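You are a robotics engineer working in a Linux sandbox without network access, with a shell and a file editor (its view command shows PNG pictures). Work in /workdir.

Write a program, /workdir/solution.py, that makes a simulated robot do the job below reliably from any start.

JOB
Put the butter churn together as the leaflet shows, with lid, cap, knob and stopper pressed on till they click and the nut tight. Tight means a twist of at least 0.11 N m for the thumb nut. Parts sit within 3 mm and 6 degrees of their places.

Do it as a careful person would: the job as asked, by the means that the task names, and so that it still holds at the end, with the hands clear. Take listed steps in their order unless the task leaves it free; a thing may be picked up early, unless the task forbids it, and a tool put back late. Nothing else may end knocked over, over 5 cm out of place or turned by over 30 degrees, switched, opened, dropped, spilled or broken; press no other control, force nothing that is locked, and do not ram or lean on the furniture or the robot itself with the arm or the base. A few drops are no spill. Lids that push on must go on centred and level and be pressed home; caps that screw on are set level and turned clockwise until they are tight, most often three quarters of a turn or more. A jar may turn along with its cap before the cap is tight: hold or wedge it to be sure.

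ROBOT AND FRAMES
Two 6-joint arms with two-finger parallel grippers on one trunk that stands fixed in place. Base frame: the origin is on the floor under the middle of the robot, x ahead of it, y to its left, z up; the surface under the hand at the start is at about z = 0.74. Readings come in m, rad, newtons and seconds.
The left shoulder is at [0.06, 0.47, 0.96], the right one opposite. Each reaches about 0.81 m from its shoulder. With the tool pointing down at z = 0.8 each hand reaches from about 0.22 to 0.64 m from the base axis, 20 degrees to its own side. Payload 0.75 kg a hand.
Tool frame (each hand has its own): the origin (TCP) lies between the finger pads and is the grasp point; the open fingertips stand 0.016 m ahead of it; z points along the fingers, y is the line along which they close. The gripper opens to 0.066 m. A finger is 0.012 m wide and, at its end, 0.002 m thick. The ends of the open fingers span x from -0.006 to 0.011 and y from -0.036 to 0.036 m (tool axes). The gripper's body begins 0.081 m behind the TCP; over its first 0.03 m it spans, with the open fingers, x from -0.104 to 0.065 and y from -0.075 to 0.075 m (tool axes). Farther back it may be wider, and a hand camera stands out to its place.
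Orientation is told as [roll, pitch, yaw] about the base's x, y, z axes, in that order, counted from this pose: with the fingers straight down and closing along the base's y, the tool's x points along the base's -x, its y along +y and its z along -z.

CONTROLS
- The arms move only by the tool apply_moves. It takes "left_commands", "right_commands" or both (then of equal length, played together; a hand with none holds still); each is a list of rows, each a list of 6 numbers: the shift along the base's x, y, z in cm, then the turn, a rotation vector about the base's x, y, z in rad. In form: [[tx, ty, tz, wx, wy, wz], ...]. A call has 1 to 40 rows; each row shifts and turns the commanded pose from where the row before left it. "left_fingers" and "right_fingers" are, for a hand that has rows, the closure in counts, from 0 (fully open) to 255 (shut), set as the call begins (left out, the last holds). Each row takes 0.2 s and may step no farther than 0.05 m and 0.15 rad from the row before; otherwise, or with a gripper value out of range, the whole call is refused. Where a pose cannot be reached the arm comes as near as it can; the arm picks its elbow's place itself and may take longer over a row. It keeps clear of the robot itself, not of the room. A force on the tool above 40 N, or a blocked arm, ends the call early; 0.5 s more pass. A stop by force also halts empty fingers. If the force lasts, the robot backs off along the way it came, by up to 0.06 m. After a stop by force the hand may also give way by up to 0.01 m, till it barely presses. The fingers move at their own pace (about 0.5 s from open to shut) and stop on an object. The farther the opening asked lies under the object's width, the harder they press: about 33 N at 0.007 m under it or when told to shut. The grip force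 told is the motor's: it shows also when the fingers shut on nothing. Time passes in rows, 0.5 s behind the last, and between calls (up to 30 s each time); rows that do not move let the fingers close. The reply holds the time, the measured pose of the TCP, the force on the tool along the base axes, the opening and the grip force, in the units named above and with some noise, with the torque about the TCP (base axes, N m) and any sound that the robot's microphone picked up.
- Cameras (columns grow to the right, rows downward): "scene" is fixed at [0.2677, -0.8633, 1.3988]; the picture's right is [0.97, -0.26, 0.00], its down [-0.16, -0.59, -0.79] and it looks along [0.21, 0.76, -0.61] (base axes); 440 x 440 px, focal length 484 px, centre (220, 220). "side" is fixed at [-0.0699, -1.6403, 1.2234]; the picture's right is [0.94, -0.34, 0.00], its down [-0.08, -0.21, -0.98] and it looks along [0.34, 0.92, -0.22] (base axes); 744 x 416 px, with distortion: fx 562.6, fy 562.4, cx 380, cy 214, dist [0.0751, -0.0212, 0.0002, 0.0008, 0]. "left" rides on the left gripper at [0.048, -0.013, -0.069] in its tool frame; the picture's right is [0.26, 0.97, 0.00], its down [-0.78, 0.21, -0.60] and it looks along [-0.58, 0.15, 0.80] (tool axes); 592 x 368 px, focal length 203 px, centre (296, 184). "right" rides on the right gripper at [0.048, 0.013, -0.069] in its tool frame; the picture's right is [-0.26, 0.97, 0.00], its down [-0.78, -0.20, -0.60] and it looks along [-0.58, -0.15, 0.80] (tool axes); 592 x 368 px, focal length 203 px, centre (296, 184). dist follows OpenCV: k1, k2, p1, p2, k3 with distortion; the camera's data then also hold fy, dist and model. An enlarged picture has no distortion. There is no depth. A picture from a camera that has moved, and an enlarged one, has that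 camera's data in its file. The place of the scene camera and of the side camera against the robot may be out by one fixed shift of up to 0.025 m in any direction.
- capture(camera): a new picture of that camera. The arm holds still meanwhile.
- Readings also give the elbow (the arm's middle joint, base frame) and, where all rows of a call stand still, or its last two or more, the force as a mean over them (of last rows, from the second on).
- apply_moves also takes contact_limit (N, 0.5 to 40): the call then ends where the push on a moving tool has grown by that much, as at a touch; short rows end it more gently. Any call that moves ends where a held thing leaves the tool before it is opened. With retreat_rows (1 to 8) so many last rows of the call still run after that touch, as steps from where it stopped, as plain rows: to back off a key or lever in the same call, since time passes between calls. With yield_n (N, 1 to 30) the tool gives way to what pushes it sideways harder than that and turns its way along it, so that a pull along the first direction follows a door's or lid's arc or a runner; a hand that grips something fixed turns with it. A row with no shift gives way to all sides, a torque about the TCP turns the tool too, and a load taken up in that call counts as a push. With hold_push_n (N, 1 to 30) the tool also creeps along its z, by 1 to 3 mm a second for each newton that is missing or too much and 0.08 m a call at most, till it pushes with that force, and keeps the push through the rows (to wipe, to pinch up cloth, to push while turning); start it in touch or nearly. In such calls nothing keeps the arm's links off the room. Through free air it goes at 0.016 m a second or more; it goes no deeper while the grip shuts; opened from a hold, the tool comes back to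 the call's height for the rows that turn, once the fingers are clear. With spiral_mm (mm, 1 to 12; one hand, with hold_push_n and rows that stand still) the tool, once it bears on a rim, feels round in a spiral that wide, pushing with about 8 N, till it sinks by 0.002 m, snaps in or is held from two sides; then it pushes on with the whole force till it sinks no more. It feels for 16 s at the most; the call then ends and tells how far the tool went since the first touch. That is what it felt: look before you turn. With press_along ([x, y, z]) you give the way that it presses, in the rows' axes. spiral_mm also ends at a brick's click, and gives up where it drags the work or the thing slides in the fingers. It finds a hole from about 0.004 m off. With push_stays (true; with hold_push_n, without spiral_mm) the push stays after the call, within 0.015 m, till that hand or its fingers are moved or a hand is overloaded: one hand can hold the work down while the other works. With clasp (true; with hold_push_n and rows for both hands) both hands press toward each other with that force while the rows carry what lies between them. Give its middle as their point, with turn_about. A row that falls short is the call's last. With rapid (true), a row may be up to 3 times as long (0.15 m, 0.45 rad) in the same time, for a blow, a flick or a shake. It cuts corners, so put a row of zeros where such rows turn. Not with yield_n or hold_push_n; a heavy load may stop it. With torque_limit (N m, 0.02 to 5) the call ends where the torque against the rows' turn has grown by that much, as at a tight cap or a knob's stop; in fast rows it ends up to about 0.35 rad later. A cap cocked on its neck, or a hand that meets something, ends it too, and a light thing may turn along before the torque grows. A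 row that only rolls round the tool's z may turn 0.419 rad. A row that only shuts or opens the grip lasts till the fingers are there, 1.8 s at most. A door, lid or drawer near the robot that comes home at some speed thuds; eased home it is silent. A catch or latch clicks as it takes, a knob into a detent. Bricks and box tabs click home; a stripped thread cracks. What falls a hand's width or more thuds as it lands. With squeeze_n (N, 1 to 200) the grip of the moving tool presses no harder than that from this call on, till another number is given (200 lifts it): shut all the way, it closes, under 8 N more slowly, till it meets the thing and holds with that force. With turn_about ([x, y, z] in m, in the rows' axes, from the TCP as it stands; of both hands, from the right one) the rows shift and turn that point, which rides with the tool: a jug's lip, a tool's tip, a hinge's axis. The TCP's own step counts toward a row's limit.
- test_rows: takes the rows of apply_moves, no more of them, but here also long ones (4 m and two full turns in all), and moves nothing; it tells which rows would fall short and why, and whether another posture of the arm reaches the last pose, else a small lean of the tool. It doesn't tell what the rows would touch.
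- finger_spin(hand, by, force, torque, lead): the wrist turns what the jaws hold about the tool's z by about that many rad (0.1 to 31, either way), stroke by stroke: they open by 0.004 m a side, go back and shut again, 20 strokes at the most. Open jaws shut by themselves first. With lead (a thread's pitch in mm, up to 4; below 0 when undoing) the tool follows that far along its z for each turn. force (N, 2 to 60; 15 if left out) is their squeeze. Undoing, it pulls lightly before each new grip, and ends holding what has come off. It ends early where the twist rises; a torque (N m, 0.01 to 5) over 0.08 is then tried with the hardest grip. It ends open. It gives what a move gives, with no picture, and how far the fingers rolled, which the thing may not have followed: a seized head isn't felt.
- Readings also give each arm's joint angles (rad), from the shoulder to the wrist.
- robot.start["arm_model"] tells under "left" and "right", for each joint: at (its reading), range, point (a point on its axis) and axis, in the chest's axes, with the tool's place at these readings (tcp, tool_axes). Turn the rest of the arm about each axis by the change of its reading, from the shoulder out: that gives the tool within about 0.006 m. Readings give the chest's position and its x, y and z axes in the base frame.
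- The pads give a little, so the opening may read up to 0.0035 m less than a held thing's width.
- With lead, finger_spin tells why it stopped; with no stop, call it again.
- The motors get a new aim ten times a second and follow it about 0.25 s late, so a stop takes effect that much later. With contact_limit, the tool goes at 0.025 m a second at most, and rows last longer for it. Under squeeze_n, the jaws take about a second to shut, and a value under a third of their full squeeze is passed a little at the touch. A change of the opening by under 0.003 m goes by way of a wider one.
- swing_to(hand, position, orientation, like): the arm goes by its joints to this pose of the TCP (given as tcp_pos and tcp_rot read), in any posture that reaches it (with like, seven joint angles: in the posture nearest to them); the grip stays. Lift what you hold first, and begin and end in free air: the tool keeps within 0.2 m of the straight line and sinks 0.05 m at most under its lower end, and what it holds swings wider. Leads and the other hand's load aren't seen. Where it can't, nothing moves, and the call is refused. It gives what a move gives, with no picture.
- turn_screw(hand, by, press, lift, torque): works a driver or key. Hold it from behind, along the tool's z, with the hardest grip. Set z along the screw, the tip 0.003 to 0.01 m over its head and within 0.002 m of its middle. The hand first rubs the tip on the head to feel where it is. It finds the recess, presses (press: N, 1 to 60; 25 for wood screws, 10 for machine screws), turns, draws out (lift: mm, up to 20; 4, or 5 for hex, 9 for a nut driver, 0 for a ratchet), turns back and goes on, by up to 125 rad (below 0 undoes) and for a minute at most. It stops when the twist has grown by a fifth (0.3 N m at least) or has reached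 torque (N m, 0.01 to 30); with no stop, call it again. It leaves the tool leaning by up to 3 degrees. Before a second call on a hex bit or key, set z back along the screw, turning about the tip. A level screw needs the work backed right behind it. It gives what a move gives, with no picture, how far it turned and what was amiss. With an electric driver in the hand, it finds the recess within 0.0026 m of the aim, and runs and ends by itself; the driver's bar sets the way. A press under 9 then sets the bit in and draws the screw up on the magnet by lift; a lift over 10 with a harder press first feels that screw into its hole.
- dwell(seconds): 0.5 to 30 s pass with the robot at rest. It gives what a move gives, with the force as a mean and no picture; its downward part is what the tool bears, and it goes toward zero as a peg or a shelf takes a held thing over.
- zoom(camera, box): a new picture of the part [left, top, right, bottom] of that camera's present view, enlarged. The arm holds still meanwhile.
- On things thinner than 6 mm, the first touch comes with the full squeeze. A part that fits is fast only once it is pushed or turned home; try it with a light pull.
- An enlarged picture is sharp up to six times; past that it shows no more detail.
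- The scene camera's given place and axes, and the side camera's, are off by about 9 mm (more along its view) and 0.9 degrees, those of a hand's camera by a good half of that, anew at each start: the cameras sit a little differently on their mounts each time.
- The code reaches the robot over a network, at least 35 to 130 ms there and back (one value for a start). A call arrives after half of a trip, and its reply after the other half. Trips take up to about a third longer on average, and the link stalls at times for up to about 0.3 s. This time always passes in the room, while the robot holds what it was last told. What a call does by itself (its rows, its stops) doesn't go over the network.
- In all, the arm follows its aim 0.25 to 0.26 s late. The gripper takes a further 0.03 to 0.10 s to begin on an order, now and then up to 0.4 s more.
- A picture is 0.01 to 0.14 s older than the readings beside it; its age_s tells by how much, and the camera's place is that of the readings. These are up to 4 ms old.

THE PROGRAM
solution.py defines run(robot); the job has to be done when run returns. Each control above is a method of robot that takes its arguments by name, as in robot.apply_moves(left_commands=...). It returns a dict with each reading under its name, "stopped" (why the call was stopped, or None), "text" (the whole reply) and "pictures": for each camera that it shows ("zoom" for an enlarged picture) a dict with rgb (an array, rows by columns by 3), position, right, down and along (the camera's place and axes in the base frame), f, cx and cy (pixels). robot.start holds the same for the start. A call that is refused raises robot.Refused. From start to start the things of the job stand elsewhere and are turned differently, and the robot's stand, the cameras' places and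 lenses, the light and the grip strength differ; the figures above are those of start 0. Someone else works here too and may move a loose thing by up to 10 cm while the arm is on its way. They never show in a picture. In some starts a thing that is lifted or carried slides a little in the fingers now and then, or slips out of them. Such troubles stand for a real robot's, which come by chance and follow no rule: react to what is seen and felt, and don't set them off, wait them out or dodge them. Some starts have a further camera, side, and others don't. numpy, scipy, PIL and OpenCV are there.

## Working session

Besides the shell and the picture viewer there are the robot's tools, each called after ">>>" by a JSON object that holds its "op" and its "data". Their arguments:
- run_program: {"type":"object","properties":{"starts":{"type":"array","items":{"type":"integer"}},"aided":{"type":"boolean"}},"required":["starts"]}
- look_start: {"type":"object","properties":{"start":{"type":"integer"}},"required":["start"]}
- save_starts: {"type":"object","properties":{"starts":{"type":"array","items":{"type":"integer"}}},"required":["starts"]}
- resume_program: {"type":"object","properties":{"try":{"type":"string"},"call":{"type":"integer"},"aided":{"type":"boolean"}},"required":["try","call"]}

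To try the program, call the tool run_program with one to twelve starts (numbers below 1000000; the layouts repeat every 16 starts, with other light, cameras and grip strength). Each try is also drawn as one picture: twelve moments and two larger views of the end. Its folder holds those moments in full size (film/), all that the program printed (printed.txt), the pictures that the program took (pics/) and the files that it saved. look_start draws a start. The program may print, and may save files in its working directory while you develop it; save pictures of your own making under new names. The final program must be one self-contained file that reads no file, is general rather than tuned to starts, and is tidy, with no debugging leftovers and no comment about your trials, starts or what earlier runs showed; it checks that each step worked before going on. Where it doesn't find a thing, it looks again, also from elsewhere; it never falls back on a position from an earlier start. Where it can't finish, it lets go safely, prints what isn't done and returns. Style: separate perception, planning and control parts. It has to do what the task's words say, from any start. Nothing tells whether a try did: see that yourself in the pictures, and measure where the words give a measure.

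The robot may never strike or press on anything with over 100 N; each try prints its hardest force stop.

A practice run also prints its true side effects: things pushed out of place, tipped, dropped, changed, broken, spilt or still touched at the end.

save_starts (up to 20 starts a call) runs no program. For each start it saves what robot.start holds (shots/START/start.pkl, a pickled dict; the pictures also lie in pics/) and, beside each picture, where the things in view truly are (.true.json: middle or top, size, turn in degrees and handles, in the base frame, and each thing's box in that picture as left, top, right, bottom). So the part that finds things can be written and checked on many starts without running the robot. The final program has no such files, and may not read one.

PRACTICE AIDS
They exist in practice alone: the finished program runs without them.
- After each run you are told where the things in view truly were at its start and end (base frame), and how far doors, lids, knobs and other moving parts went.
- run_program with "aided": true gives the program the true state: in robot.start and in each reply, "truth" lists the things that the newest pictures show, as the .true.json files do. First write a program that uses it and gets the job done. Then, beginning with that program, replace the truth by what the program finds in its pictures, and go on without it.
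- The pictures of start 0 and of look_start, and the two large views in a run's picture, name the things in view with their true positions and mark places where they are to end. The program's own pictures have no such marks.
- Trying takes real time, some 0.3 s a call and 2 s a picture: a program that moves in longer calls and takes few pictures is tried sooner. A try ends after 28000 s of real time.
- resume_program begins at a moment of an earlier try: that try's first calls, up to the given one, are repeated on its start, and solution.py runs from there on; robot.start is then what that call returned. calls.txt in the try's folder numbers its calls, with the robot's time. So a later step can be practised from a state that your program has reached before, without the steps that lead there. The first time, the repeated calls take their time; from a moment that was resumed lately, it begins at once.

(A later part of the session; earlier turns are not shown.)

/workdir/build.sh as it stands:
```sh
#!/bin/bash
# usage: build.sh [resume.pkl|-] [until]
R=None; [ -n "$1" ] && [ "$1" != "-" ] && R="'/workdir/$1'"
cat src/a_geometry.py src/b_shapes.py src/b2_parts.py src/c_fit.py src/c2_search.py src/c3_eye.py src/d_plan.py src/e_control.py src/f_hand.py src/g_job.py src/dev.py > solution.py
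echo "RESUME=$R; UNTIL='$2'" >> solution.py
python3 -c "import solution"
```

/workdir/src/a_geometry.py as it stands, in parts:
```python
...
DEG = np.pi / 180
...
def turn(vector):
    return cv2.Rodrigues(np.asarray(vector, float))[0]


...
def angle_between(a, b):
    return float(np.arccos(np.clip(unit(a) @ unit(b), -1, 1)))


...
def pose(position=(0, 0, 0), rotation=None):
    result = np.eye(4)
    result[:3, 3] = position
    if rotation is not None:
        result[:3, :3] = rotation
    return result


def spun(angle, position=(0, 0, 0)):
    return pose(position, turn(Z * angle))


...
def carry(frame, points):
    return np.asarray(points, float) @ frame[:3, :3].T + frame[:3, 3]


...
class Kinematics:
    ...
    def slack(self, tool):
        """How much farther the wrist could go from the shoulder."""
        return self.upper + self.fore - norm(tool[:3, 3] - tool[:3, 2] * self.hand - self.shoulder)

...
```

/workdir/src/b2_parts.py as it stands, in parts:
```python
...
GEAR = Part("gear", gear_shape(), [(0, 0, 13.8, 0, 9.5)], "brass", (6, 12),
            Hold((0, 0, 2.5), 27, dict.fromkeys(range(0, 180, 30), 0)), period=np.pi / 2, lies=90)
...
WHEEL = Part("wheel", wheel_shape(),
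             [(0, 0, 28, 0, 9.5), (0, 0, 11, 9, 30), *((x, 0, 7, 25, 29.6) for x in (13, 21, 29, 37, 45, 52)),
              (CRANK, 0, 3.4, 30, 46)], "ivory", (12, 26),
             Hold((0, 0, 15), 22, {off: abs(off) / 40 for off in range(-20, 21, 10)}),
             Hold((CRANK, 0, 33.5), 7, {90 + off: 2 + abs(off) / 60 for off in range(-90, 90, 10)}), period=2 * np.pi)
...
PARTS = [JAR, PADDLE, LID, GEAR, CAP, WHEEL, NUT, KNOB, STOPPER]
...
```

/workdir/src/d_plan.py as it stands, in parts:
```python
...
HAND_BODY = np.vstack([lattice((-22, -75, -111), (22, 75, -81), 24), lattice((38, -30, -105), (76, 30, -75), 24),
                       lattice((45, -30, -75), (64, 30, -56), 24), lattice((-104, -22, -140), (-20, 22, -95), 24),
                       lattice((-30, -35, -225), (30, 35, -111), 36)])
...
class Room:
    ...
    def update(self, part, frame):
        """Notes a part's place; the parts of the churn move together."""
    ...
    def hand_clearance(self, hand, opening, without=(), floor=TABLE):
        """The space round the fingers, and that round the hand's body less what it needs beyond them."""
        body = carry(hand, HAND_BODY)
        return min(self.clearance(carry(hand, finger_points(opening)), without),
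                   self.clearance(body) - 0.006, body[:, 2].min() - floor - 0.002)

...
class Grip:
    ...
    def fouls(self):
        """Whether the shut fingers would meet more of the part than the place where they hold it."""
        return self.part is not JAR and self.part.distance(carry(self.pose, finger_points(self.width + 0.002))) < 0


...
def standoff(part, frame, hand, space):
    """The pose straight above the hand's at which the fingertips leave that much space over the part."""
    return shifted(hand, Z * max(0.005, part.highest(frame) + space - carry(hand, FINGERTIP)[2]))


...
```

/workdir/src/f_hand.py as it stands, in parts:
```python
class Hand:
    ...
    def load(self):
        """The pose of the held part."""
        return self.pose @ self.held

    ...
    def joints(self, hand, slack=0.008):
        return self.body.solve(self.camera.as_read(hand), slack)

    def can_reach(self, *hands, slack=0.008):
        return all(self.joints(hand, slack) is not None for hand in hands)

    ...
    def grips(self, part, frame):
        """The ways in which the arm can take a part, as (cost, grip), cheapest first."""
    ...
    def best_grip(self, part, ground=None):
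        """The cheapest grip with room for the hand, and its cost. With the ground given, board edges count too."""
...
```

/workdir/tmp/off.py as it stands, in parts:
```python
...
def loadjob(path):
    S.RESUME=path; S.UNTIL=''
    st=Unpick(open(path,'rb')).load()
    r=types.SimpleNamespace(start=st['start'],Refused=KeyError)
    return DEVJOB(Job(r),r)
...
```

```bash
cd /workdir && sed -n 1,330p src/g_job.py
```

```text
# =============================================================================
# The job
# =============================================================================

class Scout:
    """Searches the table for parts with the hand cameras, patch by patch."""

    ROWS = (0.48, 0.24, 0.0, -0.24, -0.48)
    PATCHES = [np.array([x, y, BOARD]) for y in ROWS for x in (0.42, 0.6, 0.76)]
    FRONT = [np.array([0.27, y, BOARD]) for y in ROWS[::-1]]

    def __init__(self, hands, room):
        self.hands, self.room = hands, room

    def tours(self, parts):
        """Lists of (patch, the hand's roll): outward from where a part was last seen, then again from aside."""
        hints = [np.r_[self.room.last_seen[part][:2], BOARD] for part in parts if part in self.room.last_seen]
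        sides = (np.pi / 2, -np.pi / 2)
        if len(parts) == 1 and hints:
            patches = sorted(self.PATCHES + self.FRONT, key=lambda patch: norm(patch - hints[0]))
            yield [(hints[0], 0.0)]
            yield [(hints[0], roll) for roll in sides]
            for first in range(0, len(patches), 4):
                yield [(patch, 0.0) for patch in patches[first:first + 4]]
        else:
            yield [(patch, 0.0) for patch in self.PATCHES]
            yield [(patch, 0.0) for patch in self.FRONT]
        for roll in sides:
            yield [(patch, roll) for patch in self.PATCHES + self.FRONT]

    def find(self, parts):
        """Puts the parts into the room."""
        merits = {part: self.look_on_churn(part) for part in parts}
        for tour in self.tours(parts):
            if min(merits.values()) >= LIKELY:
                return
            surveys = [survey for survey in itertools.starmap(self.survey, tour) if survey]
            for part in (part for part in parts if merits[part] < LIKELY):
                fit = self.pick_out(part, surveys, {other: frame for other, frame in self.room.places.items()
                                                    if merits.get(other, SURE) >= LIKELY})
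                if fit.merit > max(FOUND, merits[part]):
                    merits[part] = fit.merit
                    self.room.update(part, fit.frame)
        if min(merits.values()) < FOUND:
            raise Setback("not found: " + ", ".join(part.name for part in parts if merits[part] < FOUND))

    def pick_out(self, part, surveys, known):
        """The best fit of a part in the surveys; a doubtful one gets a closer look."""
        best, mistaken = Fit(pose()), []
        while best.merit < LIKELY and len(mistaken) < min(3, len(surveys)):
            fit = search(part, surveys, known, mistaken)
            log('scout', part.name, f'{fit.score:.2f} {fit.colour:.2f} m{fit.merit:.2f} n{fit.count}', fmt(fit.frame), TD(part, fit.frame), f'cpu {time.process_time():.0f}')  #dev
            mistaken.append(carry(fit.frame, part.middle))
            hand = 0.1 < fit.merit < SURE and self.look_at(mistaken[-1], 0.0)
            if hand:
                fit = settled(part, hand.identify(part, fit.frame, 0.035))
                log('closer', part.name, f'{fit.score:.2f} {fit.colour:.2f} m{fit.merit:.2f} n{fit.count}', fmt(fit.frame), TD(part, fit.frame), f'v{DEV["n"]}')  #dev
            best = max(best, fit, key=lambda fit: fit.merit)
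        return best

    def look_on_churn(self, part):
        """Looks on its seat and on the lid for a part that was lost over the churn; gives the merit of the find."""
        room = self.room
        if LID not in room.built or not room.over_jar(room.last_seen.get(part, np.zeros(3))):
            return 0.0
        hand = self.look_at(room.places[LID][:3, 3], 0.0)
        hand.seek(LID)
        fit = max(hand.identify(part, room.seat(part), 0.006),
                  hand.identify(part, shifted(room.places[LID], Z * 14.5 * MM), 0.05), key=lambda fit: fit.merit)
        log('on churn', part.name, f'{fit.score:.2f} m{fit.merit:.2f}', fmt(fit.frame), TD(part, fit.frame))  #dev
        if 0.8 * fit.merit > FOUND:
            room.update(part, fit.frame)
        return 0.8 * fit.merit

    def find_churn(self):
        """Finds the churn anew after it has been moved: by its lid, or before that by the jar."""
        part = LID if LID in self.room.built else JAR
        frame, level = self.room.places[part], TABLE + seat_of(LID)[2, 3] * (part is LID)
        for roll in (0.0, np.pi / 2, -np.pi / 2):
            survey = self.survey(np.r_[frame[:2, 3], level + 0.005], roll)
            fit = search(part, [survey] if survey else [], {}, [], level)
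            log('churn', part.name, f'{fit.score:.2f} m{fit.merit:.2f}', fmt(fit.frame), TD(part, fit.frame))  #dev
            if fit.merit > FOUND:
                self.room.update(part, spun(heading((fit.frame if part is LID else frame)[:3, 0]), fit.frame[:3, 3]))
                return self.look_at(self.room.places[part][:3, 3], roll).seek(part)

    def look_at(self, point, roll):
        """Brings the nearest free hand to where its camera sees a point; gives that hand."""
        def effort(hand):
            return hand.part is not None, hand.body.reach(point) - 0.03 * (hand.pose[1, 3] * hand.side < 0.4)

        return next((hand for hand in sorted(self.hands, key=effort) if hand.look_at(point, roll)), None)

    def survey(self, patch, roll):
        hand = self.look_at(patch, roll)
        view = hand and hand.camera.view(patch + circle(8) * 0.17)
        SURVEY(view, patch, hand)  #dev
        survey = view and Survey(view, patch + Z * 0.005, 0.16)
        if survey and JAR not in self.room.built:
            self.room.note_boards(survey.boards())
        return survey


class Job:
    """The leaflet's steps. Each is checked, and tried again from where things stand if it has not worked."""

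    ATTEMPTS = 7
    WORK_SPOT = np.array([0.275, 0.0])
    LID_TURN = np.pi
    WRIST_ROLL, TIGHT = 2.85, 0.25

    def __init__(self, robot):
        self.link, self.room = Link(robot), Room()
        self.hands = [Hand(self.link, name, self.room) for name in ("left", "right")]
        self.hands[0].partner, self.hands[1].partner = self.hands[::-1]
        self.scout = Scout(self.hands, self.room)
        self.worker = self.hands[0]
        self.clicks_before = {}

    def work(self):
        self.attempt(self.prepare)
        steps = {JAR: self.stand_jar, PADDLE: self.stand_paddle, LID: self.fit_lid, GEAR: self.fit_gear,
                 CAP: self.fit_cap, WHEEL: self.fit_wheel, NUT: self.fit_nut, KNOB: self.fit_knob,
                 STOPPER: self.fit_stopper}
        for part in PARTS:
            if part in self.room.done: continue  #dev
            log('=====', part.name)  #dev
            self.attempt(steps[part])
            self.room.done.append(part)
            checkpoint(part.name, self)  #dev

    def attempt(self, step):
        setback = None
        for number in range(self.ATTEMPTS):
            try:
                if setback:
                    self.recover(setback, number)
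                return step()
            except MISHAPS as newest:
                log('SETBACK', newest, '' if isinstance(newest, Setback) else 'CRASH ' + traceback.format_exc()); TR(*DEV['truth'])  #dev
                setback = newest
        raise setback

    def recover(self, setback, number):
        """Draws back and finds out where things are. A part that has failed twice in one grip is set down."""
        self.regain()
        if isinstance(setback, Missing) and setback.part in self.room.built and setback.part is not NUT:
            self.scout.find_churn()
        elif isinstance(setback, Missing):
            self.room.lose(setback.part, self.room.places[setback.part][:3, 3])
        elif isinstance(setback, InTheWay):
            self.put_aside(self.take(setback.part))
        elif number % 3 == 0 and self.worker.part not in (None, PADDLE):
            self.put_aside(self.worker)

    def regain(self):
        for hand in (self.worker, self.worker.partner):
            try:
                hand.regain()
            except MISHAPS as setback:
                print("while drawing back:", setback)

    def withdraw(self):
        """Sets down whatever is still held and takes both hands away."""
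        for hand in (self.worker, self.worker.partner):
            for _ in range(3):
                try:
                    if hand.holds():
                        self.put_aside(hand)
                    hand.park()
                    break
                except MISHAPS:
                    self.regain()

    def prepare(self):
        for hand in sorted(self.hands, key=lambda hand: -abs(hand.pose[1, 3])):
            hand.park()
        for hand in self.hands:
            if not hand.calibrate():
                raise Setback(f"the {hand.name} camera does not see its fingers")
        self.scout.find([part for part in (LID, JAR, PADDLE, WHEEL, STOPPER, GEAR, KNOB, CAP, NUT)
                         if part not in self.room.places])
        log('SURVEY', [(p.name, TD(p, f)) for p, f in self.room.places.items()])  #dev
        checkpoint('survey', self)  #dev

    # ---- moves that the steps share ----

    def put_aside(self, hand):
        spots = [(x, y * hand.side) for x in (0.3, 0.34, 0.26) for y in (0.25, 0.3, 0.35, 0.2)]
        hand.set_down(self.room.free_spot(spots, hand.part.size / 2 + 0.06))

    def hand_to_take(self, part):
        point = self.room.places[part][:3, 3]
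        return min(self.hands, key=lambda hand: (hand.best_grip(part)[0], hand.body.reach(point)))

    def take(self, part):
        """Gives a hand that holds the part."""
        if self.worker.part not in (None, part):
            self.put_aside(self.worker)
        if self.worker.part is None:
            if part not in self.room.places:
                self.scout.find([part])
            self.worker = self.hand_to_take(part)
            self.worker.pick(part)
        return self.worker

    def fetch(self, part):
        """Gives a hand that holds the part in a way in which it can be fitted, if need be after a new grip."""
        for _ in range(4):
            hand = self.take(part)
            if hand.grip.ready and hand.holds_straight(3.5 * DEG):
                return hand
            self.put_aside(hand)
        raise Setback(f"the {part.name} cannot be held straight")

    def look_at_churn(self, hand, near, part):
        """Measures the churn, and what the part sits on, from a good place near the given pose of the hand."""
        base = SEATS[part][0]
        main = base if base is JAR else LID
        sights = [(main, Z * 0.06), (base, seat_of(part)[:3, 3])]
        hand.travel(hand.viewpoint(near, *sights))
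        hand.seek(main)
        hand.sight(main, 0.004)
        if WHEEL in self.room.built:
            self.inspect(hand, WHEEL)

    def bring(self, part, spins, hover, roll=0.0):
        """Lines the part up so high over its seat; gives the hand and the part's turn there."""
        room, hand = self.room, self.fetch(part)
        seats = [self.room.seat(part, spin) @ inverse(hand.held) for spin in spins]
        spin = spins[hand.best_of(seats, part.width + 0.012, hover + 0.03, roll=roll)]
        above = self.room.seat(part, spin)
        above[2, 3] = max(above[2, 3] + hover + 0.02, room.top_of_churn() + 0.017)
        self.look_at_churn(hand, above @ inverse(hand.held), part)
        hand.check_load()
        if not hand.holds_straight(6.5 * DEG):
            raise Setback(f"the {part.name} has slid in the fingers")
        over = shifted(self.room.seat(part, spin), Z * hover) @ inverse(hand.held)
        hand.arm.rebase()
        hand.move(shifted(over, Z * (hand.pose[2, 3] - over[2, 3])), over)
        return hand, spin

    def put_on(self, part, spins, hover, rest, wriggle=0.0, roll=0.0):
        """Brings the part onto its seat, to within the height rest. Teeth and squares are wriggled into each other."""
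        hand, spin = self.bring(part, spins, hover, roll)
        base = SEATS[part][0]

        def aim():
            hand.track(base)
            return shifted(self.room.seat(part, spin), Z * hover)

        for _ in range(3):
            hand.line_up(aim)
            self.clicks_before[part] = self.link.clicks
            for twist in np.array([0, 1, -1, 2, -2, 3, -3] if wriggle else [0]) * wriggle:
                hand.lower(shifted(self.room.seat(part, spin + twist), Z * THREAD_LENGTH * (part is NUT)))
                hand.check_load()
                hand.track(base)
                offset = (inverse(self.room.seat(part, spin)) @ hand.load)[:3, 3]
                log('  REL', part.name, fmt(inverse(self.room.seat(part, spin)) @ hand.load)); TR(part.name)  #dev
                if offset[2] < rest and norm(offset[:2]) < 3 * MM:
                    return hand
                if offset[2] > hover - 6 * MM and part is not GEAR:
                    break
            hand.move(hand.hand_for(shifted(self.room.seat(part, spin), Z * (hover + 0.004))), pace=0.004)
        raise Setback(f"the {part.name} does not go on")

    def inspect(self, hand, part):
        """Measures a part on the churn; gives its offset from its seat."""
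        seat, believed = self.room.seat(part), self.room.places[part]
        turn_there = heading((inverse(seat) @ believed)[:3, 0])
        guess = shifted(seat @ spun(turn_there), Z * (believed[2, 3] - seat[2, 3]) * (part is NUT))
        fit = hand.measure(part, spun_poses(part, guess), 0.004, freedom=(3 * MM, 0.03, 0.2))
        offset = inverse(seat) @ fit.frame
        log('  INSPECT', part.name, f'{fit.score:.2f} {fit.colour:.2f} n{fit.count}', fmt(offset), f'v{DEV["n"]}'); TR(part.name)  #dev
        if fit.merit < FOUND:
            raise Missing(part)
        self.room.places[part] = fit.frame
        return offset[:3, 3]

    def sits(self, hand, part, height):
        """Whether the part is seen in its seat, to within a height. A doubt is settled by a look from a better place."""
        for better in (False, True):
            try:
                if better:
                    self.look_at_churn(hand, shifted(hand.pose, Z * 0.01), part)
                else:
                    hand.track(JAR if part is PADDLE else LID)
                offset = self.inspect(hand, part)
                if norm(offset[:2]) < 2.5 * MM and offset[2] < height:
                    return True
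            except Setback:
                if better:
                    raise
        return False

    def confirm(self, hand, part, height=1.8 * MM):
        """Counts a part to the churn if it is seen in its seat."""
        if not self.sits(hand, part, height):
            raise Setback(f"the {part.name} does not sit in its place")
        self.room.built.append(part)

    def press_from_above(self, hand, part, point, opening, forces):
        """Presses a part home with the fingertips on a point of it, till it clicks."""
        def tips_at(height, spin):
            return pose(carry(self.room.places[part], point) + Z * height, tool_rotation(0, 0, spin)) @ pose(-FINGERTIP)

        spin = ALL_ROUND[hand.best_of([tips_at(0.003, spin) for spin in ALL_ROUND], opening, without=[PADDLE])]
        hand.travel(tips_at(0.045, spin), opening=opening)
        hand.sight(LID, 0.015)
        hand.move(tips_at(0.012, spin))

        def goal():
            hand.sight(LID, 0.005)
            return tips_at(0.003, spin)

        hand.steer(goal, np.array([1.2, 1.2, 2.0]))
        hand.arm.rebase()
        hand.move(tips_at(-0.002, spin), pace=0.002)
        hand.press_home(self.clicks_before[part], forces)
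        hand.move(tips_at(0.045, spin))
        if self.link.clicks == self.clicks_before[part]:
            raise Setback(f"the {part.name} has not clicked")

    def snap_on(self, part, hover):
        """Puts on a round part that clicks: first pressed in the grip, then if need be from above."""
        if part not in self.room.built:
            hand = self.put_on(part, ALL_ROUND, hover, 0.4 * hover)
```

```bash
cd /workdir && sed -n 331,620p src/g_job.py
```

```text
            try:
                hand.press_home(self.clicks_before[part], (6, 9, 12, 15, 18))
            finally:
                hand.let_go()
            if self.link.clicks > self.clicks_before[part]:
                self.room.built.append(part)
            else:
                self.confirm(hand, part, 0.4 * hover)
        if self.link.clicks == self.clicks_before[part]:
            self.press_from_above(self.worker, part, Z * part.height, 0.005, (10, 14, 18, 22))
        if not self.sits(self.worker, part, 2.2 * MM):
            raise Setback(f"the {part.name} is not pressed home")

    # ---- the steps ----

    def stand_jar(self):
        """Clears the spot where both hands can work from straight above, and stands the jar there."""
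        room, spot = self.room, self.WORK_SPOT
        for part in PARTS[1:]:
            if part in room.places and room.distance(part, spot) < (0.08 if part is PADDLE else 0.125):
                self.put_aside(self.take(part))
        hand = self.fetch(JAR)
        hand.set_down(spot)
        frame = hand.sight(JAR, 0.015)
        if angle_between(frame[:3, 2], Z) > 3 * DEG or norm(frame[:2, 3] - spot) > 0.02:
            raise Setback("the jar does not stand level on its spot")
        room.built.append(JAR)

    def stand_paddle(self):
        """Fingers that lean far would come to lie on the jar's rim: they let go once the foot is in the socket."""
        hand = self.fetch(PADDLE)

        def over_socket(height):
            return pose(carry(self.room.places[JAR], seat_of(PADDLE)[:3, 3]) + Z * height, rotation)

        rotation = np.eye(3)
        rotation = hand.placing([over_socket(0) @ spun(spin) for spin in ALL_ROUND], 0.14, [JAR])[:3, :3]
        self.look_at_churn(hand, over_socket(0.142) @ inverse(hand.held), PADDLE)
        hand.check_load()
        hand.arm.rebase()
        hand.move(shifted(hand.hand_for(over_socket(0.0)), Z * (hand.load[2, 3] - over_socket(0.0)[2, 3])),
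                  hand.hand_for(over_socket(0.105)))
        hand.sight(JAR, 0.008)
        hand.arm.rebase()
        hand.move(hand.hand_for(over_socket(0.102)), hand.hand_for(over_socket(0.042)))
        hand.check_load()

        def aim():
            hand.sight(JAR, 0.006)
            return over_socket(0.02)

        hand.line_up(aim, 1.5)
        if hand.lower(over_socket(9 * MM * (hand.lean() > 52 * DEG))) > 5 * MM:
            raise Setback("the paddle does not go into its socket")
        hand.let_go(0.03)
        self.confirm(hand, PADDLE, 3 * MM)

    def fit_lid(self):
        if LID not in self.room.built:
            self.lay_lid()
        self.press_from_above(self.worker, LID, Z * 15.2 * MM, 0.017, (10, 14, 17, 20, 23))
        self.measure_square(self.worker)

    def lay_lid(self):
        """The lid hides the jar, so the jar is measured from two places aside, and its place inferred for between."""
        room, hand = self.room, self.fetch(LID)
        turned = turn(Z * self.LID_TURN)

        def hand_at(point, height):
            return hand.hand_for(pose(point + Z * height, turned))

        over = hand_at(room.places[JAR][:3, 3], 0.172)
        aside = min(circle(12), key=lambda way: sum(hand.doubt_from(shifted(over, way * offset), JAR, Z * JAR.height)
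                                                    for offset in (0.11, 0.055)))
        hand.travel(shifted(over, aside * 0.11))
        hand.check_load()
        hand.sight(JAR, 0.02)
        self.inspect(hand, PADDLE)
        seen = [[carry(room.places[part], Z * part.height) for part in (JAR, PADDLE)]]
        hand.move(shifted(over, aside * 0.055))
        hand.sight(JAR, 0.008)
        seen.append([carry(room.places[part], Z * part.height) for part in (JAR, PADDLE)])
        rim, pin = 2 * np.array(seen[1]) - np.array(seen[0])
        log('seen', np.array(seen) * 1e3, rim * 1e3, pin * 1e3)  #dev
        hand.move(hand_at(pin, 0.012))
        hand.line_up(lambda: pose(pin + Z * 0.004, turned), 1.5)
        hand.move(hand_at(pin, -0.012), pace=0.003)
        hand.line_up(lambda: pose(rim + Z * 0.004, turned), 1.2)
        self.clicks_before[LID] = self.link.clicks
        hand.lower(pose(rim - Z * 0.009, turned))
        hand.check_load()
        log('  REL lid', (hand.load[:3, 3] - rim) * 1e3, fmt(hand.load)); TR('lid', 'jar', 'paddle')  #dev
        if hand.load[2, 3] > rim[2] - 0.0015 or angle_between(hand.load[:3, 2], Z) > 3 * DEG:
            raise Setback("the lid does not go into the jar")
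        hand.let_go()
        room.update(JAR, shifted(room.places[JAR], room.places[LID][:3, 3] - self.room.seat(LID)[:3, 3]))
        room.built.append(LID)

    def measure_square(self, hand):
        """Finds how the square on the paddle's shaft is turned, where it stands out of the lid."""
        lid = hand.sight(LID, 0.008)
        foot = pose(carry(lid, seat_of(PADDLE)[:3, 3] - seat_of(LID)[:3, 3]), self.room.places[PADDLE][:3, :3])
        foot = spun(heading(foot[:3, 0]), foot[:3, 3])
        view = hand.camera.view(carry(foot, SHAFT_END.creases[::5, :3]), 0.004)
        fits = [fit_pose(SHAFT_END, foot @ spun(angle), [view], MM, (0.7 * MM, 1e-4, 0.2))
                for angle in np.array([0, -15, 15, -30, 30, 45]) * DEG]
        fit = max(fits, key=lambda fit: fit.score + 0.04 * (fit is fits[0]))
        log('  square', [(round(f.score, 2), round(heading(f.frame[:3, 0]) / DEG)) for f in fits]); SHOW(view, SHAFT_END, fit); TR('paddle', 'lid')  #dev
        if fit.score < 0.25:
            raise Setback("the paddle's shaft does not show in the lid")
        self.room.places[PADDLE] = fit.frame

    def turn_on_lid(self, part):
        return heading((inverse(self.room.places[LID]) @ self.room.places[part])[:3, 0])

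    def fit_gear(self):
        hand = self.put_on(GEAR, self.turn_on_lid(PADDLE) + np.arange(4) * np.pi / 2, 0.021, 1.5 * MM, 8 * DEG)
        hand.let_go()
        self.confirm(hand, GEAR)

    def fit_cap(self):
        self.snap_on(CAP, 0.012)
        self.inspect(self.worker, GEAR)

    def fit_wheel(self):
        """The crank is turned toward the arm that will bring the knob."""
        side = self.hand_to_take(KNOB).side if KNOB in self.room.places else -1
        hand = self.put_on(WHEEL, meshing_turns(self.turn_on_lid(GEAR), side), 0.045, 1.5 * MM, 3 * DEG)
        hand.let_go()
        self.confirm(hand, WHEEL)

    def fit_nut(self):
        """Runs the nut down stroke by stroke and tightens it, while the other hand holds the churn by its filler."""
        if self.nut_is_on():
            self.return_to_nut(self.worker)
        else:
            self.start_nut()
        hand, holder = self.worker, self.worker.partner
        try:
            self.roll_back(hand)
            self.hold_churn(holder)
            self.run_down(hand)
        finally:
            hand.arm.grip(NUT.width + 0.012, 3)
            hand.back_off(Z * 0.03)
            holder.arm.grip(0.046)
            holder.back_off(-0.06 * holder.pose[:3, 2])
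        holder.park()
        if not self.sits(hand, NUT, 1.5 * MM):
            raise Setback("the nut is stuck above its seat")

    def nut_is_on(self):
        room = self.room
        if self.worker.part is not NUT and NUT not in room.places:
            self.scout.find([NUT])
            if gap(room.places[NUT], room.seat(NUT))[0] < 0.01:
                room.built.append(NUT)
        return NUT in room.built

    def start_nut(self):
        """Sets the nut on the post and gives it a first stroke before letting go."""
        room, hand = self.room, self.put_on(NUT, ALL_ROUND, 0.0135, THREAD_LENGTH + 1.3 * MM, roll=-1.2)
        if not hand.holds_straight(6.5 * DEG):
            raise Setback("the nut has slid in the fingers")
        hand.arm.relax()
        hand.arm.press(2.0, 3, 1)
        hand.arm.roll(self.WRIST_ROLL - hand.arm.q[5], 0.08, 0.0007, torque_limit=0.08)
        offset = Z * THREAD_LENGTH
        with contextlib.suppress(Setback):
            hand.check_load()
            hand.track(LID)
            offset = (inverse(room.seat(NUT)) @ hand.load)[:3, 3]
        log('  REL started', offset * 1e3); TR('nut')  #dev
        if norm(offset[:2]) > 2.5 * MM or offset[2] > THREAD_LENGTH + 2 * MM:
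            raise Setback("the nut has not caught its thread")
        hand.arm.relax()
        room.places[NUT], hand.part = shifted(room.seat(NUT), Z * min(offset[2], THREAD_LENGTH)), None
        room.built.append(NUT)

    def round_nut(self, rotation, height=0.0):
        """The hand's pose with the fingertips on both sides of the nut, or so high above that."""
        return pose(self.room.places[NUT][:3, 3] + Z * (height + 0.005) - rotation @ NUT_GRIP, rotation)

    def return_to_nut(self, hand):
        rotations = [tool_rotation(0, 0, spin) for spin in ALL_ROUND]
        rotation = rotations[hand.best_of(list(map(self.round_nut, rotations)), NUT.width + 0.012, without=[NUT])]
        hand.arm.grip(NUT.width + 0.012)
        self.look_at_churn(hand, self.round_nut(rotation, 0.04), NUT)
        self.inspect(hand, NUT)
        hand.arm.rebase()
        hand.move(self.round_nut(rotation, 0.04), self.round_nut(rotation, 0.015))
        hand.track(NUT)
        hand.arm.rebase()
        hand.move(self.round_nut(rotation), pace=0.004)

    def hold_churn(self, hand):
        """Grips the filler's neck from the far side, leaning clear of the hand at the nut."""
        rotation, seen = tool_rotation(-140 * DEG * hand.side, 65 * DEG, np.pi), self.room.places[LID]

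        def at_neck(back=0.0, up=0.0):
            neck = carry(self.room.places[LID], np.array([FILLER, 0, 22.5]) * MM)
            return pose(neck + Z * up - rotation @ (FINGERTIP + Z * (back - 0.004)), rotation)

        def goal():
            hand.sight(LID, 0.005)
            return at_neck()

        hand.travel(at_neck(0.06, 0.01), opening=0.046, alone=False)
        for back, up, radius in ((0.03, 0.005, 0.025), (0.0, 0.003, 0.008)):
            hand.sight(LID, radius)
            hand.arm.rebase()
            hand.move(at_neck(back, up), pace=0.005)
        hand.steer(goal, np.array([1.5, 1.5, 2.0]))
        hand.arm.relax()
        hand.arm.grip(0.034, 2)
        hand.arm.grip(0.0, 5)
        self.room.update(LID, seen)
        if abs(hand.arm.width - 0.027) > 0.004:
            raise Setback("the filler's neck is not in the grip")

    def run_down(self, hand):
        def goal():
            hand.track(NUT)
            return self.round_nut(turn_onto(hand.pose[:3, 2], -Z) @ hand.pose[:3, :3])

        for _ in range(12):
            hand.steer(goal, np.array([1.0, 1.2, 1.5]))
            hand.arm.relax()
            hand.arm.grip(0.0, 5)
            if abs(hand.arm.width - NUT.width) > 0.003:
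                raise Setback("the nut is not in the grip")
            if self.stroke(hand) and self.tighten(hand):
                return
            self.roll_back(hand)
        raise Setback("the nut does not get tight")

    def stroke(self, hand):
        """Turns the nut as far as the wrist goes; tells whether the twist rose before that."""
        before = hand.arm.q[5]
        stopped = hand.arm.roll(self.WRIST_ROLL - before, 0.08, 0.0007, torque_limit=0.08)
        height = max(0.0, (self.room.places[NUT] - self.room.seat(NUT))[2, 3]
                     - THREAD_PITCH * (hand.arm.q[5] - before) / (2 * np.pi))
        self.room.places[NUT] = shifted(self.room.seat(NUT), Z * height)
        log('  stroke', stopped, hand.arm.q[5], hand.arm.twisting, round(height * 1e3, 1), hand.arm.force)  #dev
        return stopped

    def roll_back(self, hand):
        hand.arm.grip(NUT.width + 0.012, 3)
        hand.arm.roll(-self.WRIST_ROLL - hand.arm.q[5])

    def tighten(self, hand):
        """Turns on in small steps till the twist reads well over what is asked plus the wrist's own friction."""
        hand.arm.relax()
        twists = []
        for _ in range(10):
            hand.arm.roll(0.035, 0.02)
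            twists.append(hand.arm.twisting)
            if len(twists) > 3 and np.mean(twists[-2:]) > self.TIGHT:
                break
        log('  tighten', np.array(twists), hand.arm.width); hand.camera.view(); TR('nut', 'lid')  #dev
        hand.arm.roll(-0.02)
        return max(np.convolve(twists, [0.5, 0.5])) > 0.8 * self.TIGHT

    def fit_knob(self):
        self.snap_on(KNOB, 0.02)

    def fit_stopper(self):
        self.snap_on(STOPPER, 0.014)


def run(robot):
    robot = Spy(robot)  #dev
    if RESUME: robot.start = Unpick(open(RESUME, 'rb')).load()['start']  #dev
    job = Job(robot)
    job = DEVJOB(job, robot)  #dev
    try:
        job.work()
    except MISHAPS as setback:
        print("stopped:", setback)
        job.regain()
    job.withdraw()
    missing = [part.name for part in PARTS if part not in job.room.done]
    print("not done: " + ", ".join(missing) if missing else "the churn is put together")
    FINAL(job)  #dev
```

```bash
cd /workdir && ls runs | grep 046 && grep -n "gear\|SETBACK\|RESULT" runs/046_start9/log.txt | head -40; cat tmp/off.py tmp/o4.py; ls runs/046_start9 | grep ck_
```

```text
046_start0
046_start10
046_start11
046_start12
046_start13
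046_start14
046_start2
046_start3
046_start4
046_start5
046_start8
046_start9
38:[77 119s] ===== gear
39:[81 124s] sight gear 0.67 1.00 n202 [682.5 172.7 736.1] tilt 0.6 yaw 121.5 v16
41:[83 124s] SETBACK the left hand cannot take the gear 
44:[83 124s]    truth gear [0.679, 0.17, 0.745] 120.0 tilt 0 [0.74, 0.749]
52:[89 130s] sight gear 0.67 1.00 n201 [682.  172.8 735.4] tilt 0.4 yaw 121.3 v19
54:[91 130s] SETBACK the left hand cannot take the gear 
57:[91 130s]    truth gear [0.679, 0.17, 0.745] 120.0 tilt 0 [0.74, 0.749]
65:[97 136s] sight gear 0.67 1.00 n201 [681.2 173.3 734.8] tilt 0.2 yaw 121.2 v22
67:[99 136s] SETBACK the left hand cannot take the gear 
70:[99 136s]    truth gear [0.679, 0.17, 0.745] 120.0 tilt 0 [0.74, 0.749]
78:[105 142s] sight gear 0.68 1.00 n201 [681.4 172.8 734.7] tilt 0.2 yaw 121.2 v25
80:[107 142s] SETBACK the left hand cannot take the gear 
83:[107 142s]    truth gear [0.679, 0.17, 0.745] 120.0 tilt 0 [0.74, 0.749]
91:[107 142s]    (drop) the left hand cannot take the gear
92:[107 142s] RESULT gear no drop
119:[156 204s] RESULT cap from 0.84 at [0.293, -0.212, 0.746] tilt 0 -> held, true tilt 0 believed 0 18s
155:[214 275s] RESULT nut from 0.85 at [0.553, -0.178, 0.754] tilt 0 -> held, true tilt 0 believed 1 26s
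185:[266 353s] RESULT knob from 0.83 at [0.446, -0.145, 0.764] tilt 0 -> held, true tilt 0 believed 0 18s
243:[355 477s] RESULT stopper from 0.91 at [0.305, -0.172, 0.752] tilt 63 -> held, true tilt 1 believed 1 70s
284:[415 566s] RESULT wheel from 0.85 at [0.499, -0.228, 0.771] tilt 0 -> held, true tilt 0 believed 0 27s
318:[473 666s] RESULT lid from 0.91 at [0.461, 0.246, 0.775] tilt 7 -> held, true tilt 7 believed 8 33s
363:[531 754s] RESULT paddle from 0.92 at [0.413, 0.118, 0.814] tilt 0 -> held, true tilt 0 believed 0 22s
import sys,glob,pickle,time,types
sys.path.insert(0,'/workdir')
from solution import *
import solution as S
def loadjob(path):
    S.RESUME=path; S.UNTIL=''
    st=Unpick(open(path,'rb')).load()
    r=types.SimpleNamespace(start=st['start'],Refused=KeyError)
    return DEVJOB(Job(r),r)
if __name__=='__main__':
  for ck,part in (('runs/036_start9/ck_lid.pkl',GEAR),('runs/036_start5/ck_nut.pkl',KNOB)):
    job=loadjob(ck); fr=job.room.places[part]; print(fmt(fr),job.room.back)
    for h in job.hands:
        G=h.grips(part,fr); print(h.name,len(G),h.best_grip(part)[0])
        for c,g in G[:8]:
            way=[fr@g,fr@g@pose(-Z*.025),fr@standoff(part,g,.028)]
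            op=h.opening_for(part)
            print('  ',round(c,2),round(angle_between((fr@g)[:3,2],-Z)/DEG),h.joints(fr@g),[round(job.room.clearance(carry(w,finger_points(op)),[part])*1e3) for w in way],[round(job.room.clearance(carry(w,HAND_BODY))*1e3) for w in way],round(carry(way[0],HAND_BODY)[:,2].min(),3),h.can_reach(way[-1]))
import sys
sys.path.insert(0,'/workdir/tmp')
from off import *
job=loadjob('runs/036_start2/ck_survey.pkl')
for run in sys.argv[1:]:
    T=pickle.load(open(sorted(glob.glob(run+'/s*.pkl'))[-1],'rb'))['truth']; room=job.room; room.places.clear(); room.back=.6
    for p in PARTS:
        t=T[p.name]; R=turn(Z*t['yaw']*DEG)@turn(Y*t['tilt']*DEG); room.update(p,pose(np.array(t['centre'])-R@(p.middle+(X*.0153 if p is WHEEL else 0)),R))
    line=run[-7:]; t0=time.time()
    for p in PARTS:
        (c,g),h=min(((h.best_grip(p),h) for h in job.hands),key=lambda x:x[0][0])
        if g is None: line+=f' | {p.name} NONE'
        elif c>1.2:
            H=room.places[p]@g.pose
            line+=f' | {p.name} {c:.1f} L{angle_between(g.pose[:3,2],-Z)/DEG:.0f} s{h.body.slack(H)*1e3:.0f} b{(carry(H,HAND_BODY)[:,2].min()-p.lowest(room.places[p]))*1e3:.0f}'+('' if g.ready else ' LOOSE')
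        room.places.pop(p)
    print(line,f'{time.time()-t0:.0f}s',flush=True)
```

```bash
cd /workdir && cat tmp/exp_drop.py; grep -n "lower\|SETBACK\|force\|stop" runs/046_start3/log.txt | sed -n 1,60p
```

```text
def from_truth(job):
    for h in sorted(job.hands,key=lambda h:-abs(h.pose[1,3])): h.park()
    for h in job.hands: h.calibrate()
    for p in PARTS:
        t=DEV['truth'].get(p.name)
        if t:
            R=turn(Z*t['yaw']*DEG)@turn(Y*t['tilt']*DEG); job.room.update(p,pose(np.array(t['centre'])-R@(p.middle+(X*.0153 if p is WHEEL else 0)),R))
def run(robot):
    robot=Spy(robot); job=Job(robot); from_truth(job); Job.ATTEMPTS=4
    rng=np.random.default_rng(int(abs(DEV['truth']['jar']['centre'][1])*1e4)+SEED)
    job.attempt(job.stand_jar)
    for part in DROPS:
        log('=====',part.name)
        try:
            def go():
                hand=job.take(part); s=rng.uniform(.1,.6); p=hand.load[:3,3]; way=np.r_[job.WORK_SPOT,0]-p*[1,1,0]
                shift=way*s+Z*(rng.uniform(0.80,0.92)-p[2])
                if norm(way*(1-s))<0.16: shift[:2]=0
                there=hand.hand_for(shifted(hand.load,shift)); hand.travel(there); return hand,way
            hand,way=job.attempt(go)
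            z=part.lowest(hand.load)
            hand.arm.move(hand.camera.as_read(shifted(hand.pose,unit(way)*0.03)),pace=0.012,opening=hand.arm.width+0.015)
        except MISHAPS as e:
            log('   (drop)',e)
            if job.worker.part is None or not 'left the tool' in str(e): log('RESULT',part.name,'no drop'); job.regain(); continue
        hand=job.worker; hand.arm.grip(0.0,5); job.regain(); robot.capture(camera='scene'); t=dict(DEV['truth'][part.name]); t0=DEV['t']
        log('DROPPED',part.name,round(z,3),t['centre'],'tilt',t['tilt'])
        try:
            hand=job.attempt(lambda:job.fetch(part)); robot.capture(camera='scene'); hand.check_load(); u=DEV['truth'][part.name]
            log('RESULT',part.name,'from',round(z,2),'at',t['centre'],'tilt',t['tilt'],'-> held, true tilt',u['tilt'],'believed',round(angle_between(hand.load[:3,2],Z)/DEG),f"{DEV['t']-t0:.0f}s")
            job.attempt(lambda:job.put_aside(hand) if hand.part else None)
        except MISHAPS as e:
            log('RESULT',part.name,'from',round(z,2),'at',t['centre'],'tilt',t['tilt'],'FAILED',e,f"{DEV['t']-t0:.0f}s"); job.withdraw()
    job.withdraw()
14:[36 49s]   lower 5.0 [ 1.48  0.1  18.55] [ 0.2 -1.3  0.4]
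15:[37 51s]   lower 5.0 [ 1.59 -0.   14.05] [ 1.2 -1.   0.5]
16:[38 53s]   lower 5.0 [ 2.78 -0.45 12.75] [ 4.3 -5.9 11.3]
17:[39 55s]   lower 5.0 [ 2.78 -0.45 12.75] [ 4.8 -5.  12.8]
51:[98 130s]   lower 5.0 [-0.02 -1.11 15.82] [-0.6  0.3  5.6]
52:[99 132s]   lower 5.0 [ 1.12 -0.33 14.5 ] [-1.3 -2.8 21.6]
53:[100 134s]   lower 5.0 [ 1.22 -0.23 14.4 ] [-4.3 -6.3 24.3]
91:[169 215s]   lower 5.0 [-1.73 -0.51 17.64] [1.5 0.5 5.8]
92:[170 217s]   lower 5.0 [-2.16 -1.15 16.04] [-9.7 -5.6 30.3]
93:[171 219s]   > apply_moves stopped in row 6 (right hand): the force on the tool passed its limit at 40 N (the readings are from after the stop); the commanded pose is now the measured one HEARD None
94:[171 219s] SETBACK stopped in row 6 (right hand): the force on the tool passed its limit at 40 N (the readings are from after the stop); the commanded pose is now the measured one 
103:[171 219s]    truth stopper [0.586, -0.361, 0.759] 24.0 tilt 0 [0.748, 0.77]
106:[179 230s]   lower 5.0 [-0.95  0.21 19.25] [1.5 2.3 4.8]
107:[180 232s]   lower 5.0 [-0.87  0.   15.75] [-4.9 -1.9 16.1]
108:[181 234s]   lower 5.0 [-0.66 -0.1  15.65] [-10.2  -3.9  34.7]
143:[233 311s]   lower 5.0 [-2.39 -1.56 16.66] [-5.9 -6.   4.6]
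144:[234 313s]   lower 5.0 [-0.67  0.91 16.16] [-6.4 -5.2 20.6]
166:[271 370s] SETBACK the knob is not where it was 
175:[271 370s]    truth stopper [0.586, -0.361, 0.759] 24.0 tilt 0 [0.748, 0.77]
193:[297 405s]   lower 5.0 [-0.41  0.29 20.79] [-4.3  4.1  4.8]
194:[298 407s]   lower 5.0 [ 0.44 -0.05 16.89] [-4.   4.5  6.4]
195:[299 408s]   lower 5.0 [ 0.89 -0.39 15.58] [-5.9  5.9 15.9]
196:[300 410s]   lower 5.0 [ 1.54 -0.73 15.78] [-5.4  5.8 17.6]
197:[303 416s] ===== stopper
198:[307 426s] sight stopper 0.67 1.00 n150 [ 587.  -362.7  747.3] tilt 0.9 yaw 24.0 v70
200:[311 428s] sight stopper 0.62 1.00 n150 [ 586.6 -361.5  747.4] tilt 0.6 yaw 23.9 v71
202:[313 431s] sight stopper 0.64 1.00 n150 [ 586.4 -361.3  747.4] tilt 0.3 yaw 23.9 v72
205:[315 434s] sight stopper 0.65 1.00 n151 [ 586.4 -361.2  747.5] tilt 0.2 yaw 23.8 v73
210:[327 455s] DROPPED stopper 0.801 [0.401, -0.161, 0.752] tilt 63
211:[329 458s] scout stopper 0.73 1.00 m0.73 n164 [ 416.2 -164.3  751.2] tilt 63.5 yaw -0.6 err[ 5 -3  4] T63 cpu 27
212:[332 465s] sight stopper 0.75 1.00 n161 [ 417.8 -157.8  751.2] tilt 63.6 yaw -0.6 v75
213:[336 468s] sight stopper 0.74 1.00 n158 [ 417.7 -156.3  751.5] tilt 63.6 yaw -0.6 v76
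214:[338 470s] sight stopper 0.79 1.00 n159 [ 417.8 -155.9  751.6] tilt 63.6 yaw -0.6 v77
216:[340 473s] sight stopper 0.78 1.00 n159 [ 417.9 -155.8  751.8] tilt 63.7 yaw -0.6 v78
218:[342 475s] sight stopper 0.78 1.00 n157 [ 417.9 -156.1  751.4] tilt 63.7 yaw -0.6 v79
223:[350 491s]   lower 5.0 [-2.32 -1.04 18.79] [-4.7 -2.   4.4]
224:[351 493s]   lower 5.0 [-2.17 -0.96 17.8 ] [-10.7  -7.2  17.7]
225:[357 506s] sight stopper 0.73 1.00 n151 [ 259.8 -300.   739.1] tilt 2.0 yaw 15.2 v82
227:[367 510s] sight stopper 0.70 1.00 n150 [ 259.5 -298.2  740.1] tilt 1.3 yaw 15.0 v86
229:[369 512s] sight stopper 0.76 1.00 n151 [ 258.2 -297.8  739.7] tilt 0.6 yaw 15.1 v87
232:[371 515s] sight stopper 0.76 1.00 n151 [ 258.  -297.9  739.6] tilt 0.4 yaw 15.2 v88
238:[377 520s] RESULT stopper from 0.8 at [0.401, -0.161, 0.752] tilt 63 -> held, true tilt 1 believed 1 65s
240:[381 526s]   lower 5.0 [-1.29 -1.17 17.32] [ 0.3 -0.4  5.6]
241:[382 528s]   lower 5.0 [-0.73 -0.93 15.61] [-5.  -1.8 27.7]
242:[383 530s]   lower 5.0 [ 0.36 -0.02 15.7 ] [-5.7 -3.6 30.6]
246:[395 548s] SETBACK the wheel is not where it was 
255:[395 548s]    truth stopper [0.258, -0.3, 0.751] 36.0 tilt 0 [0.74, 0.762]
280:[452 638s]   lower 5.0 [-1.26  0.79 19.5 ] [ 0.  -0.1  5.1]
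281:[453 640s]   lower 5.0 [-0.84  0.46 15.01] [0.2 1.5 5.5]
282:[454 642s]   lower 5.0 [ 0.56  1.66 14.03] [-4.6 -3.3 15.5]
298:[482 675s]   lower 5.0 [-0.54 -0.17 17.29] [1.3 2.6 4.6]
299:[483 676s]   lower 5.0 [-0.51  0.08 15.28] [-2.5 -2.2 16.3]
300:[484 678s]   lower 5.0 [-0.41  0.18 15.28] [-3.7 -3.3 20.8]
331:[536 756s]   lower 5.0 [ 1.09  0.28 18.5 ] [2.4 0.  5.1]
332:[537 758s]   lower 5.0 [ 2.29  0.08 15.48] [ 1.2  1.1 17.9]
333:[538 760s]   lower 5.0 [ 2.12 -0.32 14.36] [-3.6  0.9 22.7]
358:[586 845s]   lower 5.0 [-0.5   0.58 17.28] [1.5 0.  4. ]
359:[587 847s]   lower 5.0 [ 0.17  0.67 13.8 ] [-4.1  6.5  6. ]
360:[588 849s]   lower 5.0 [-0.03  0.57 11.9 ] [-6.   8.   8.6]
361:[589 850s]   lower 5.0 [-0.34  0.11  9.79] [-7.1  8.4  9.2]
```

```bash
cd /workdir && sed -n 30,60p runs/046_start9/log.txt; ./build.sh; cat > tmp/o11.py <<'EOF'
import sys
sys.path.insert(0,'/workdir/tmp')
from off import *
job=loadjob('runs/045_start0/ck_survey.pkl')
T=pickle.load(open(sorted(glob.glob('runs/046_start9/s*.pkl'))[0],'rb'))['truth']; room=job.room; room.places.clear(); room.back=.6
for p in PARTS:
    t=T[p.name]; print(p.name,t['centre'],t['yaw']); R=turn(Z*t['yaw']*DEG)@turn(Y*t['tilt']*DEG); room.update(p,pose(np.array(t['centre'])-R@(p.middle+(X*.0153 if p is WHEEL else 0)),R))
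room.update(GEAR,spun(121.5*DEG,(.6825,.1727,.7361)))
h=job.hands[0]; h.camera.errors[:]=0
fr=room.places[GEAR]; print(room.back)
for c,g in h.grips(GEAR,fr)[:14]:
    hand=fr@g.pose; way=[hand,standoff(GEAR,fr,hand,0),standoff(GEAR,fr,hand,.02)]
    print(round(c,2),round(angle_between(hand[:3,2],-Z)/DEG),h.joints(hand),'slack',round(h.body.slack(hand)*1e3),h.can_reach(*way),g.fouls(),[round(room.hand_clearance(w,g.opening,[GEAR],.7361)*1e3) for w in way],round((carry(hand,HAND_BODY)[:,2].min()-.7361)*1e3))
print(h.best_grip(GEAR))
EOF
python3 tmp/o11.py
```

```text
[64 93s]   gripped 0.0035 29.0 [  3.4 -54.9 123.3] tilt 179.8 yaw -161.2 [-0.57  0.79  1.   -0.06  1.35 -0.24]
[67 98s]   load 0.72 0.75 [ -2.8 -51.2 123. ] tilt 178.9 yaw -161.2 0.0033 v12
[69 106s]   load 0.67 0.75 [ -2.6 -50.7 123.2] tilt 178.7 yaw -161.2 0.0033 v13
[71 110s]   lower 5.0 [ 0.26  1.11 22.47] [ 2.2 -3.2  0.4]
[72 111s]   lower 5.0 [-1.18  0.45 19.15] [ 2.1 -2.2 -1.4]
[73 113s]   lower 5.0 [ 1.36 -1.22 18.86] [-8.3 11.6 -3.8]
[77 119s] sight jar 0.77 0.72 n655 [277.9  -0.7 740.3] tilt 0.1 yaw -60.6 v14
[77 119s]   lean left [ 0.    0.01  0.01  3.25 -0.01 -0.  ] [-1.01  0.54  1.28 -0.08  1.31 -0.27]
[77 119s] ===== gear
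[81 124s] sight gear 0.67 1.00 n202 [682.5 172.7 736.1] tilt 0.6 yaw 121.5 v16
[81 124s]   lean left [0.   0.07 0.07 3.26 0.07 0.23] [-0.41  0.52  0.9  -0.07  1.46  0.05]
[83 124s] SETBACK the left hand cannot take the gear 
[83 124s]    truth jar [0.277, -0.001, 0.805] -54.0 tilt 0 [0.74, 0.87]
[83 124s]    truth paddle [0.59, 0.279, 0.822] -155.0 tilt 0 [0.748, 0.896]
[83 124s]    truth gear [0.679, 0.17, 0.745] 120.0 tilt 0 [0.74, 0.749]
[83 124s]    truth wheel [0.612, -0.336, 0.771] -129.0 tilt 0 [0.748, 0.794]
[83 124s]    truth lid [0.604, 0.442, 0.777] -37.0 tilt 0 [0.748, 0.805]
[83 124s]    truth cap [0.299, -0.251, 0.746] -166.0 tilt 0 [0.74, 0.753]
[83 124s]    truth nut [0.609, -0.211, 0.754] -110.0 tilt 0 [0.748, 0.76]
[83 124s]    truth knob [0.527, -0.217, 0.764] -120.0 tilt 0 [0.748, 0.78]
[83 124s]    truth stopper [0.41, -0.309, 0.759] -4.0 tilt 0 [0.748, 0.77]
[83 124s]    truth leaflet [0.829, 0.07, 0.873] -89.0 tilt 0 [0.74, 1.005]
[89 130s] sight gear 0.67 1.00 n201 [682.  172.8 735.4] tilt 0.4 yaw 121.3 v19
[89 130s]   lean left [0.   0.12 0.12 3.28 0.12 0.3 ] [-0.4   0.5   0.95 -0.07  1.42  0.04]
[91 130s] SETBACK the left hand cannot take the gear 
[91 130s]    truth jar [0.277, -0.001, 0.805] -54.0 tilt 0 [0.74, 0.87]
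[91 130s]    truth paddle [0.59, 0.279, 0.822] -155.0 tilt 0 [0.748, 0.896]
[91 130s]    truth gear [0.679, 0.17, 0.745] 120.0 tilt 0 [0.74, 0.749]
[91 130s]    truth wheel [0.612, -0.336, 0.771] -129.0 tilt 0 [0.748, 0.794]
[91 130s]    truth lid [0.604, 0.442, 0.777] -37.0 tilt 0 [0.748, 0.805]
[91 130s]    truth cap [0.299, -0.251, 0.746] -166.0 tilt 0 [0.74, 0.753]
jar [0.277, -0.001, 0.805] -54.0
paddle [0.59, 0.279, 0.822] -155.0
lid [0.604, 0.442, 0.777] -37.0
gear [0.679, 0.17, 0.745] 120.0
cap [0.293, -0.212, 0.746] -164.0
wheel [0.612, -0.336, 0.771] -129.0
nut [0.609, -0.211, 0.754] -110.0
knob [0.527, -0.217, 0.764] -120.0
stopper [0.41, -0.309, 0.759] -4.0
0.7312952710846627
2.3 40 [-0.43  1.06  1.01 -0.11  0.37  0.16] slack 50 True False [-24, -27, -26] 21
2.39 35 [-0.43  1.1   0.89 -0.07  0.54  0.11] slack 36 True False [-28, -28, -25] 29
2.56 45 [-0.43  1.04  1.11 -0.23  0.21  0.27] slack 62 True False [-24, -26, -27] 13
2.7 30 [-0.44  1.17  0.72 -0.05  0.73  0.09] slack 20 True False [-26, -23, -17] 36
2.95 45 [-0.57  1.11  0.97  0.88  0.54  1.89] slack 45 True False [-13, -13, -13] 8
2.96 45 [-0.57  1.12  0.95  0.85  0.55 -1.22] slack 42 True False [-13, -13, -12] 13
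3.02 40 [-0.55  1.14  0.85  0.63  0.64 -1.  ] slack 32 True False [-13, -13, -9] 21
3.04 40 [-0.56  1.13  0.88  0.66  0.62  2.11] slack 35 True False [-13, -13, -12] 21
3.14 35 [-0.54  1.19  0.71  0.46  0.76 -0.83] slack 20 True False [-12, -10, -3] 29
3.18 35 [-0.54  1.17  0.76  0.48  0.74  2.29] slack 24 True False [-13, -13, -6] 34
3.2 50 [-0.58  1.11  1.02  1.12  0.51 -1.48] slack 51 True False [-13, -13, -13] 5
3.22 50 [-0.59  1.1   1.04  1.15  0.5   1.62] slack 54 True False [-13, -13, -13] -5
3.28 50 [-0.28  1.15  0.95 -1.09  0.62 -1.61] slack 43 True False [-29, -34, -35] -5
3.28 45 [-0.3   1.15  0.88 -0.87  0.66 -1.83] slack 35 True False [-32, -30, -32] 8
(inf, None)
```

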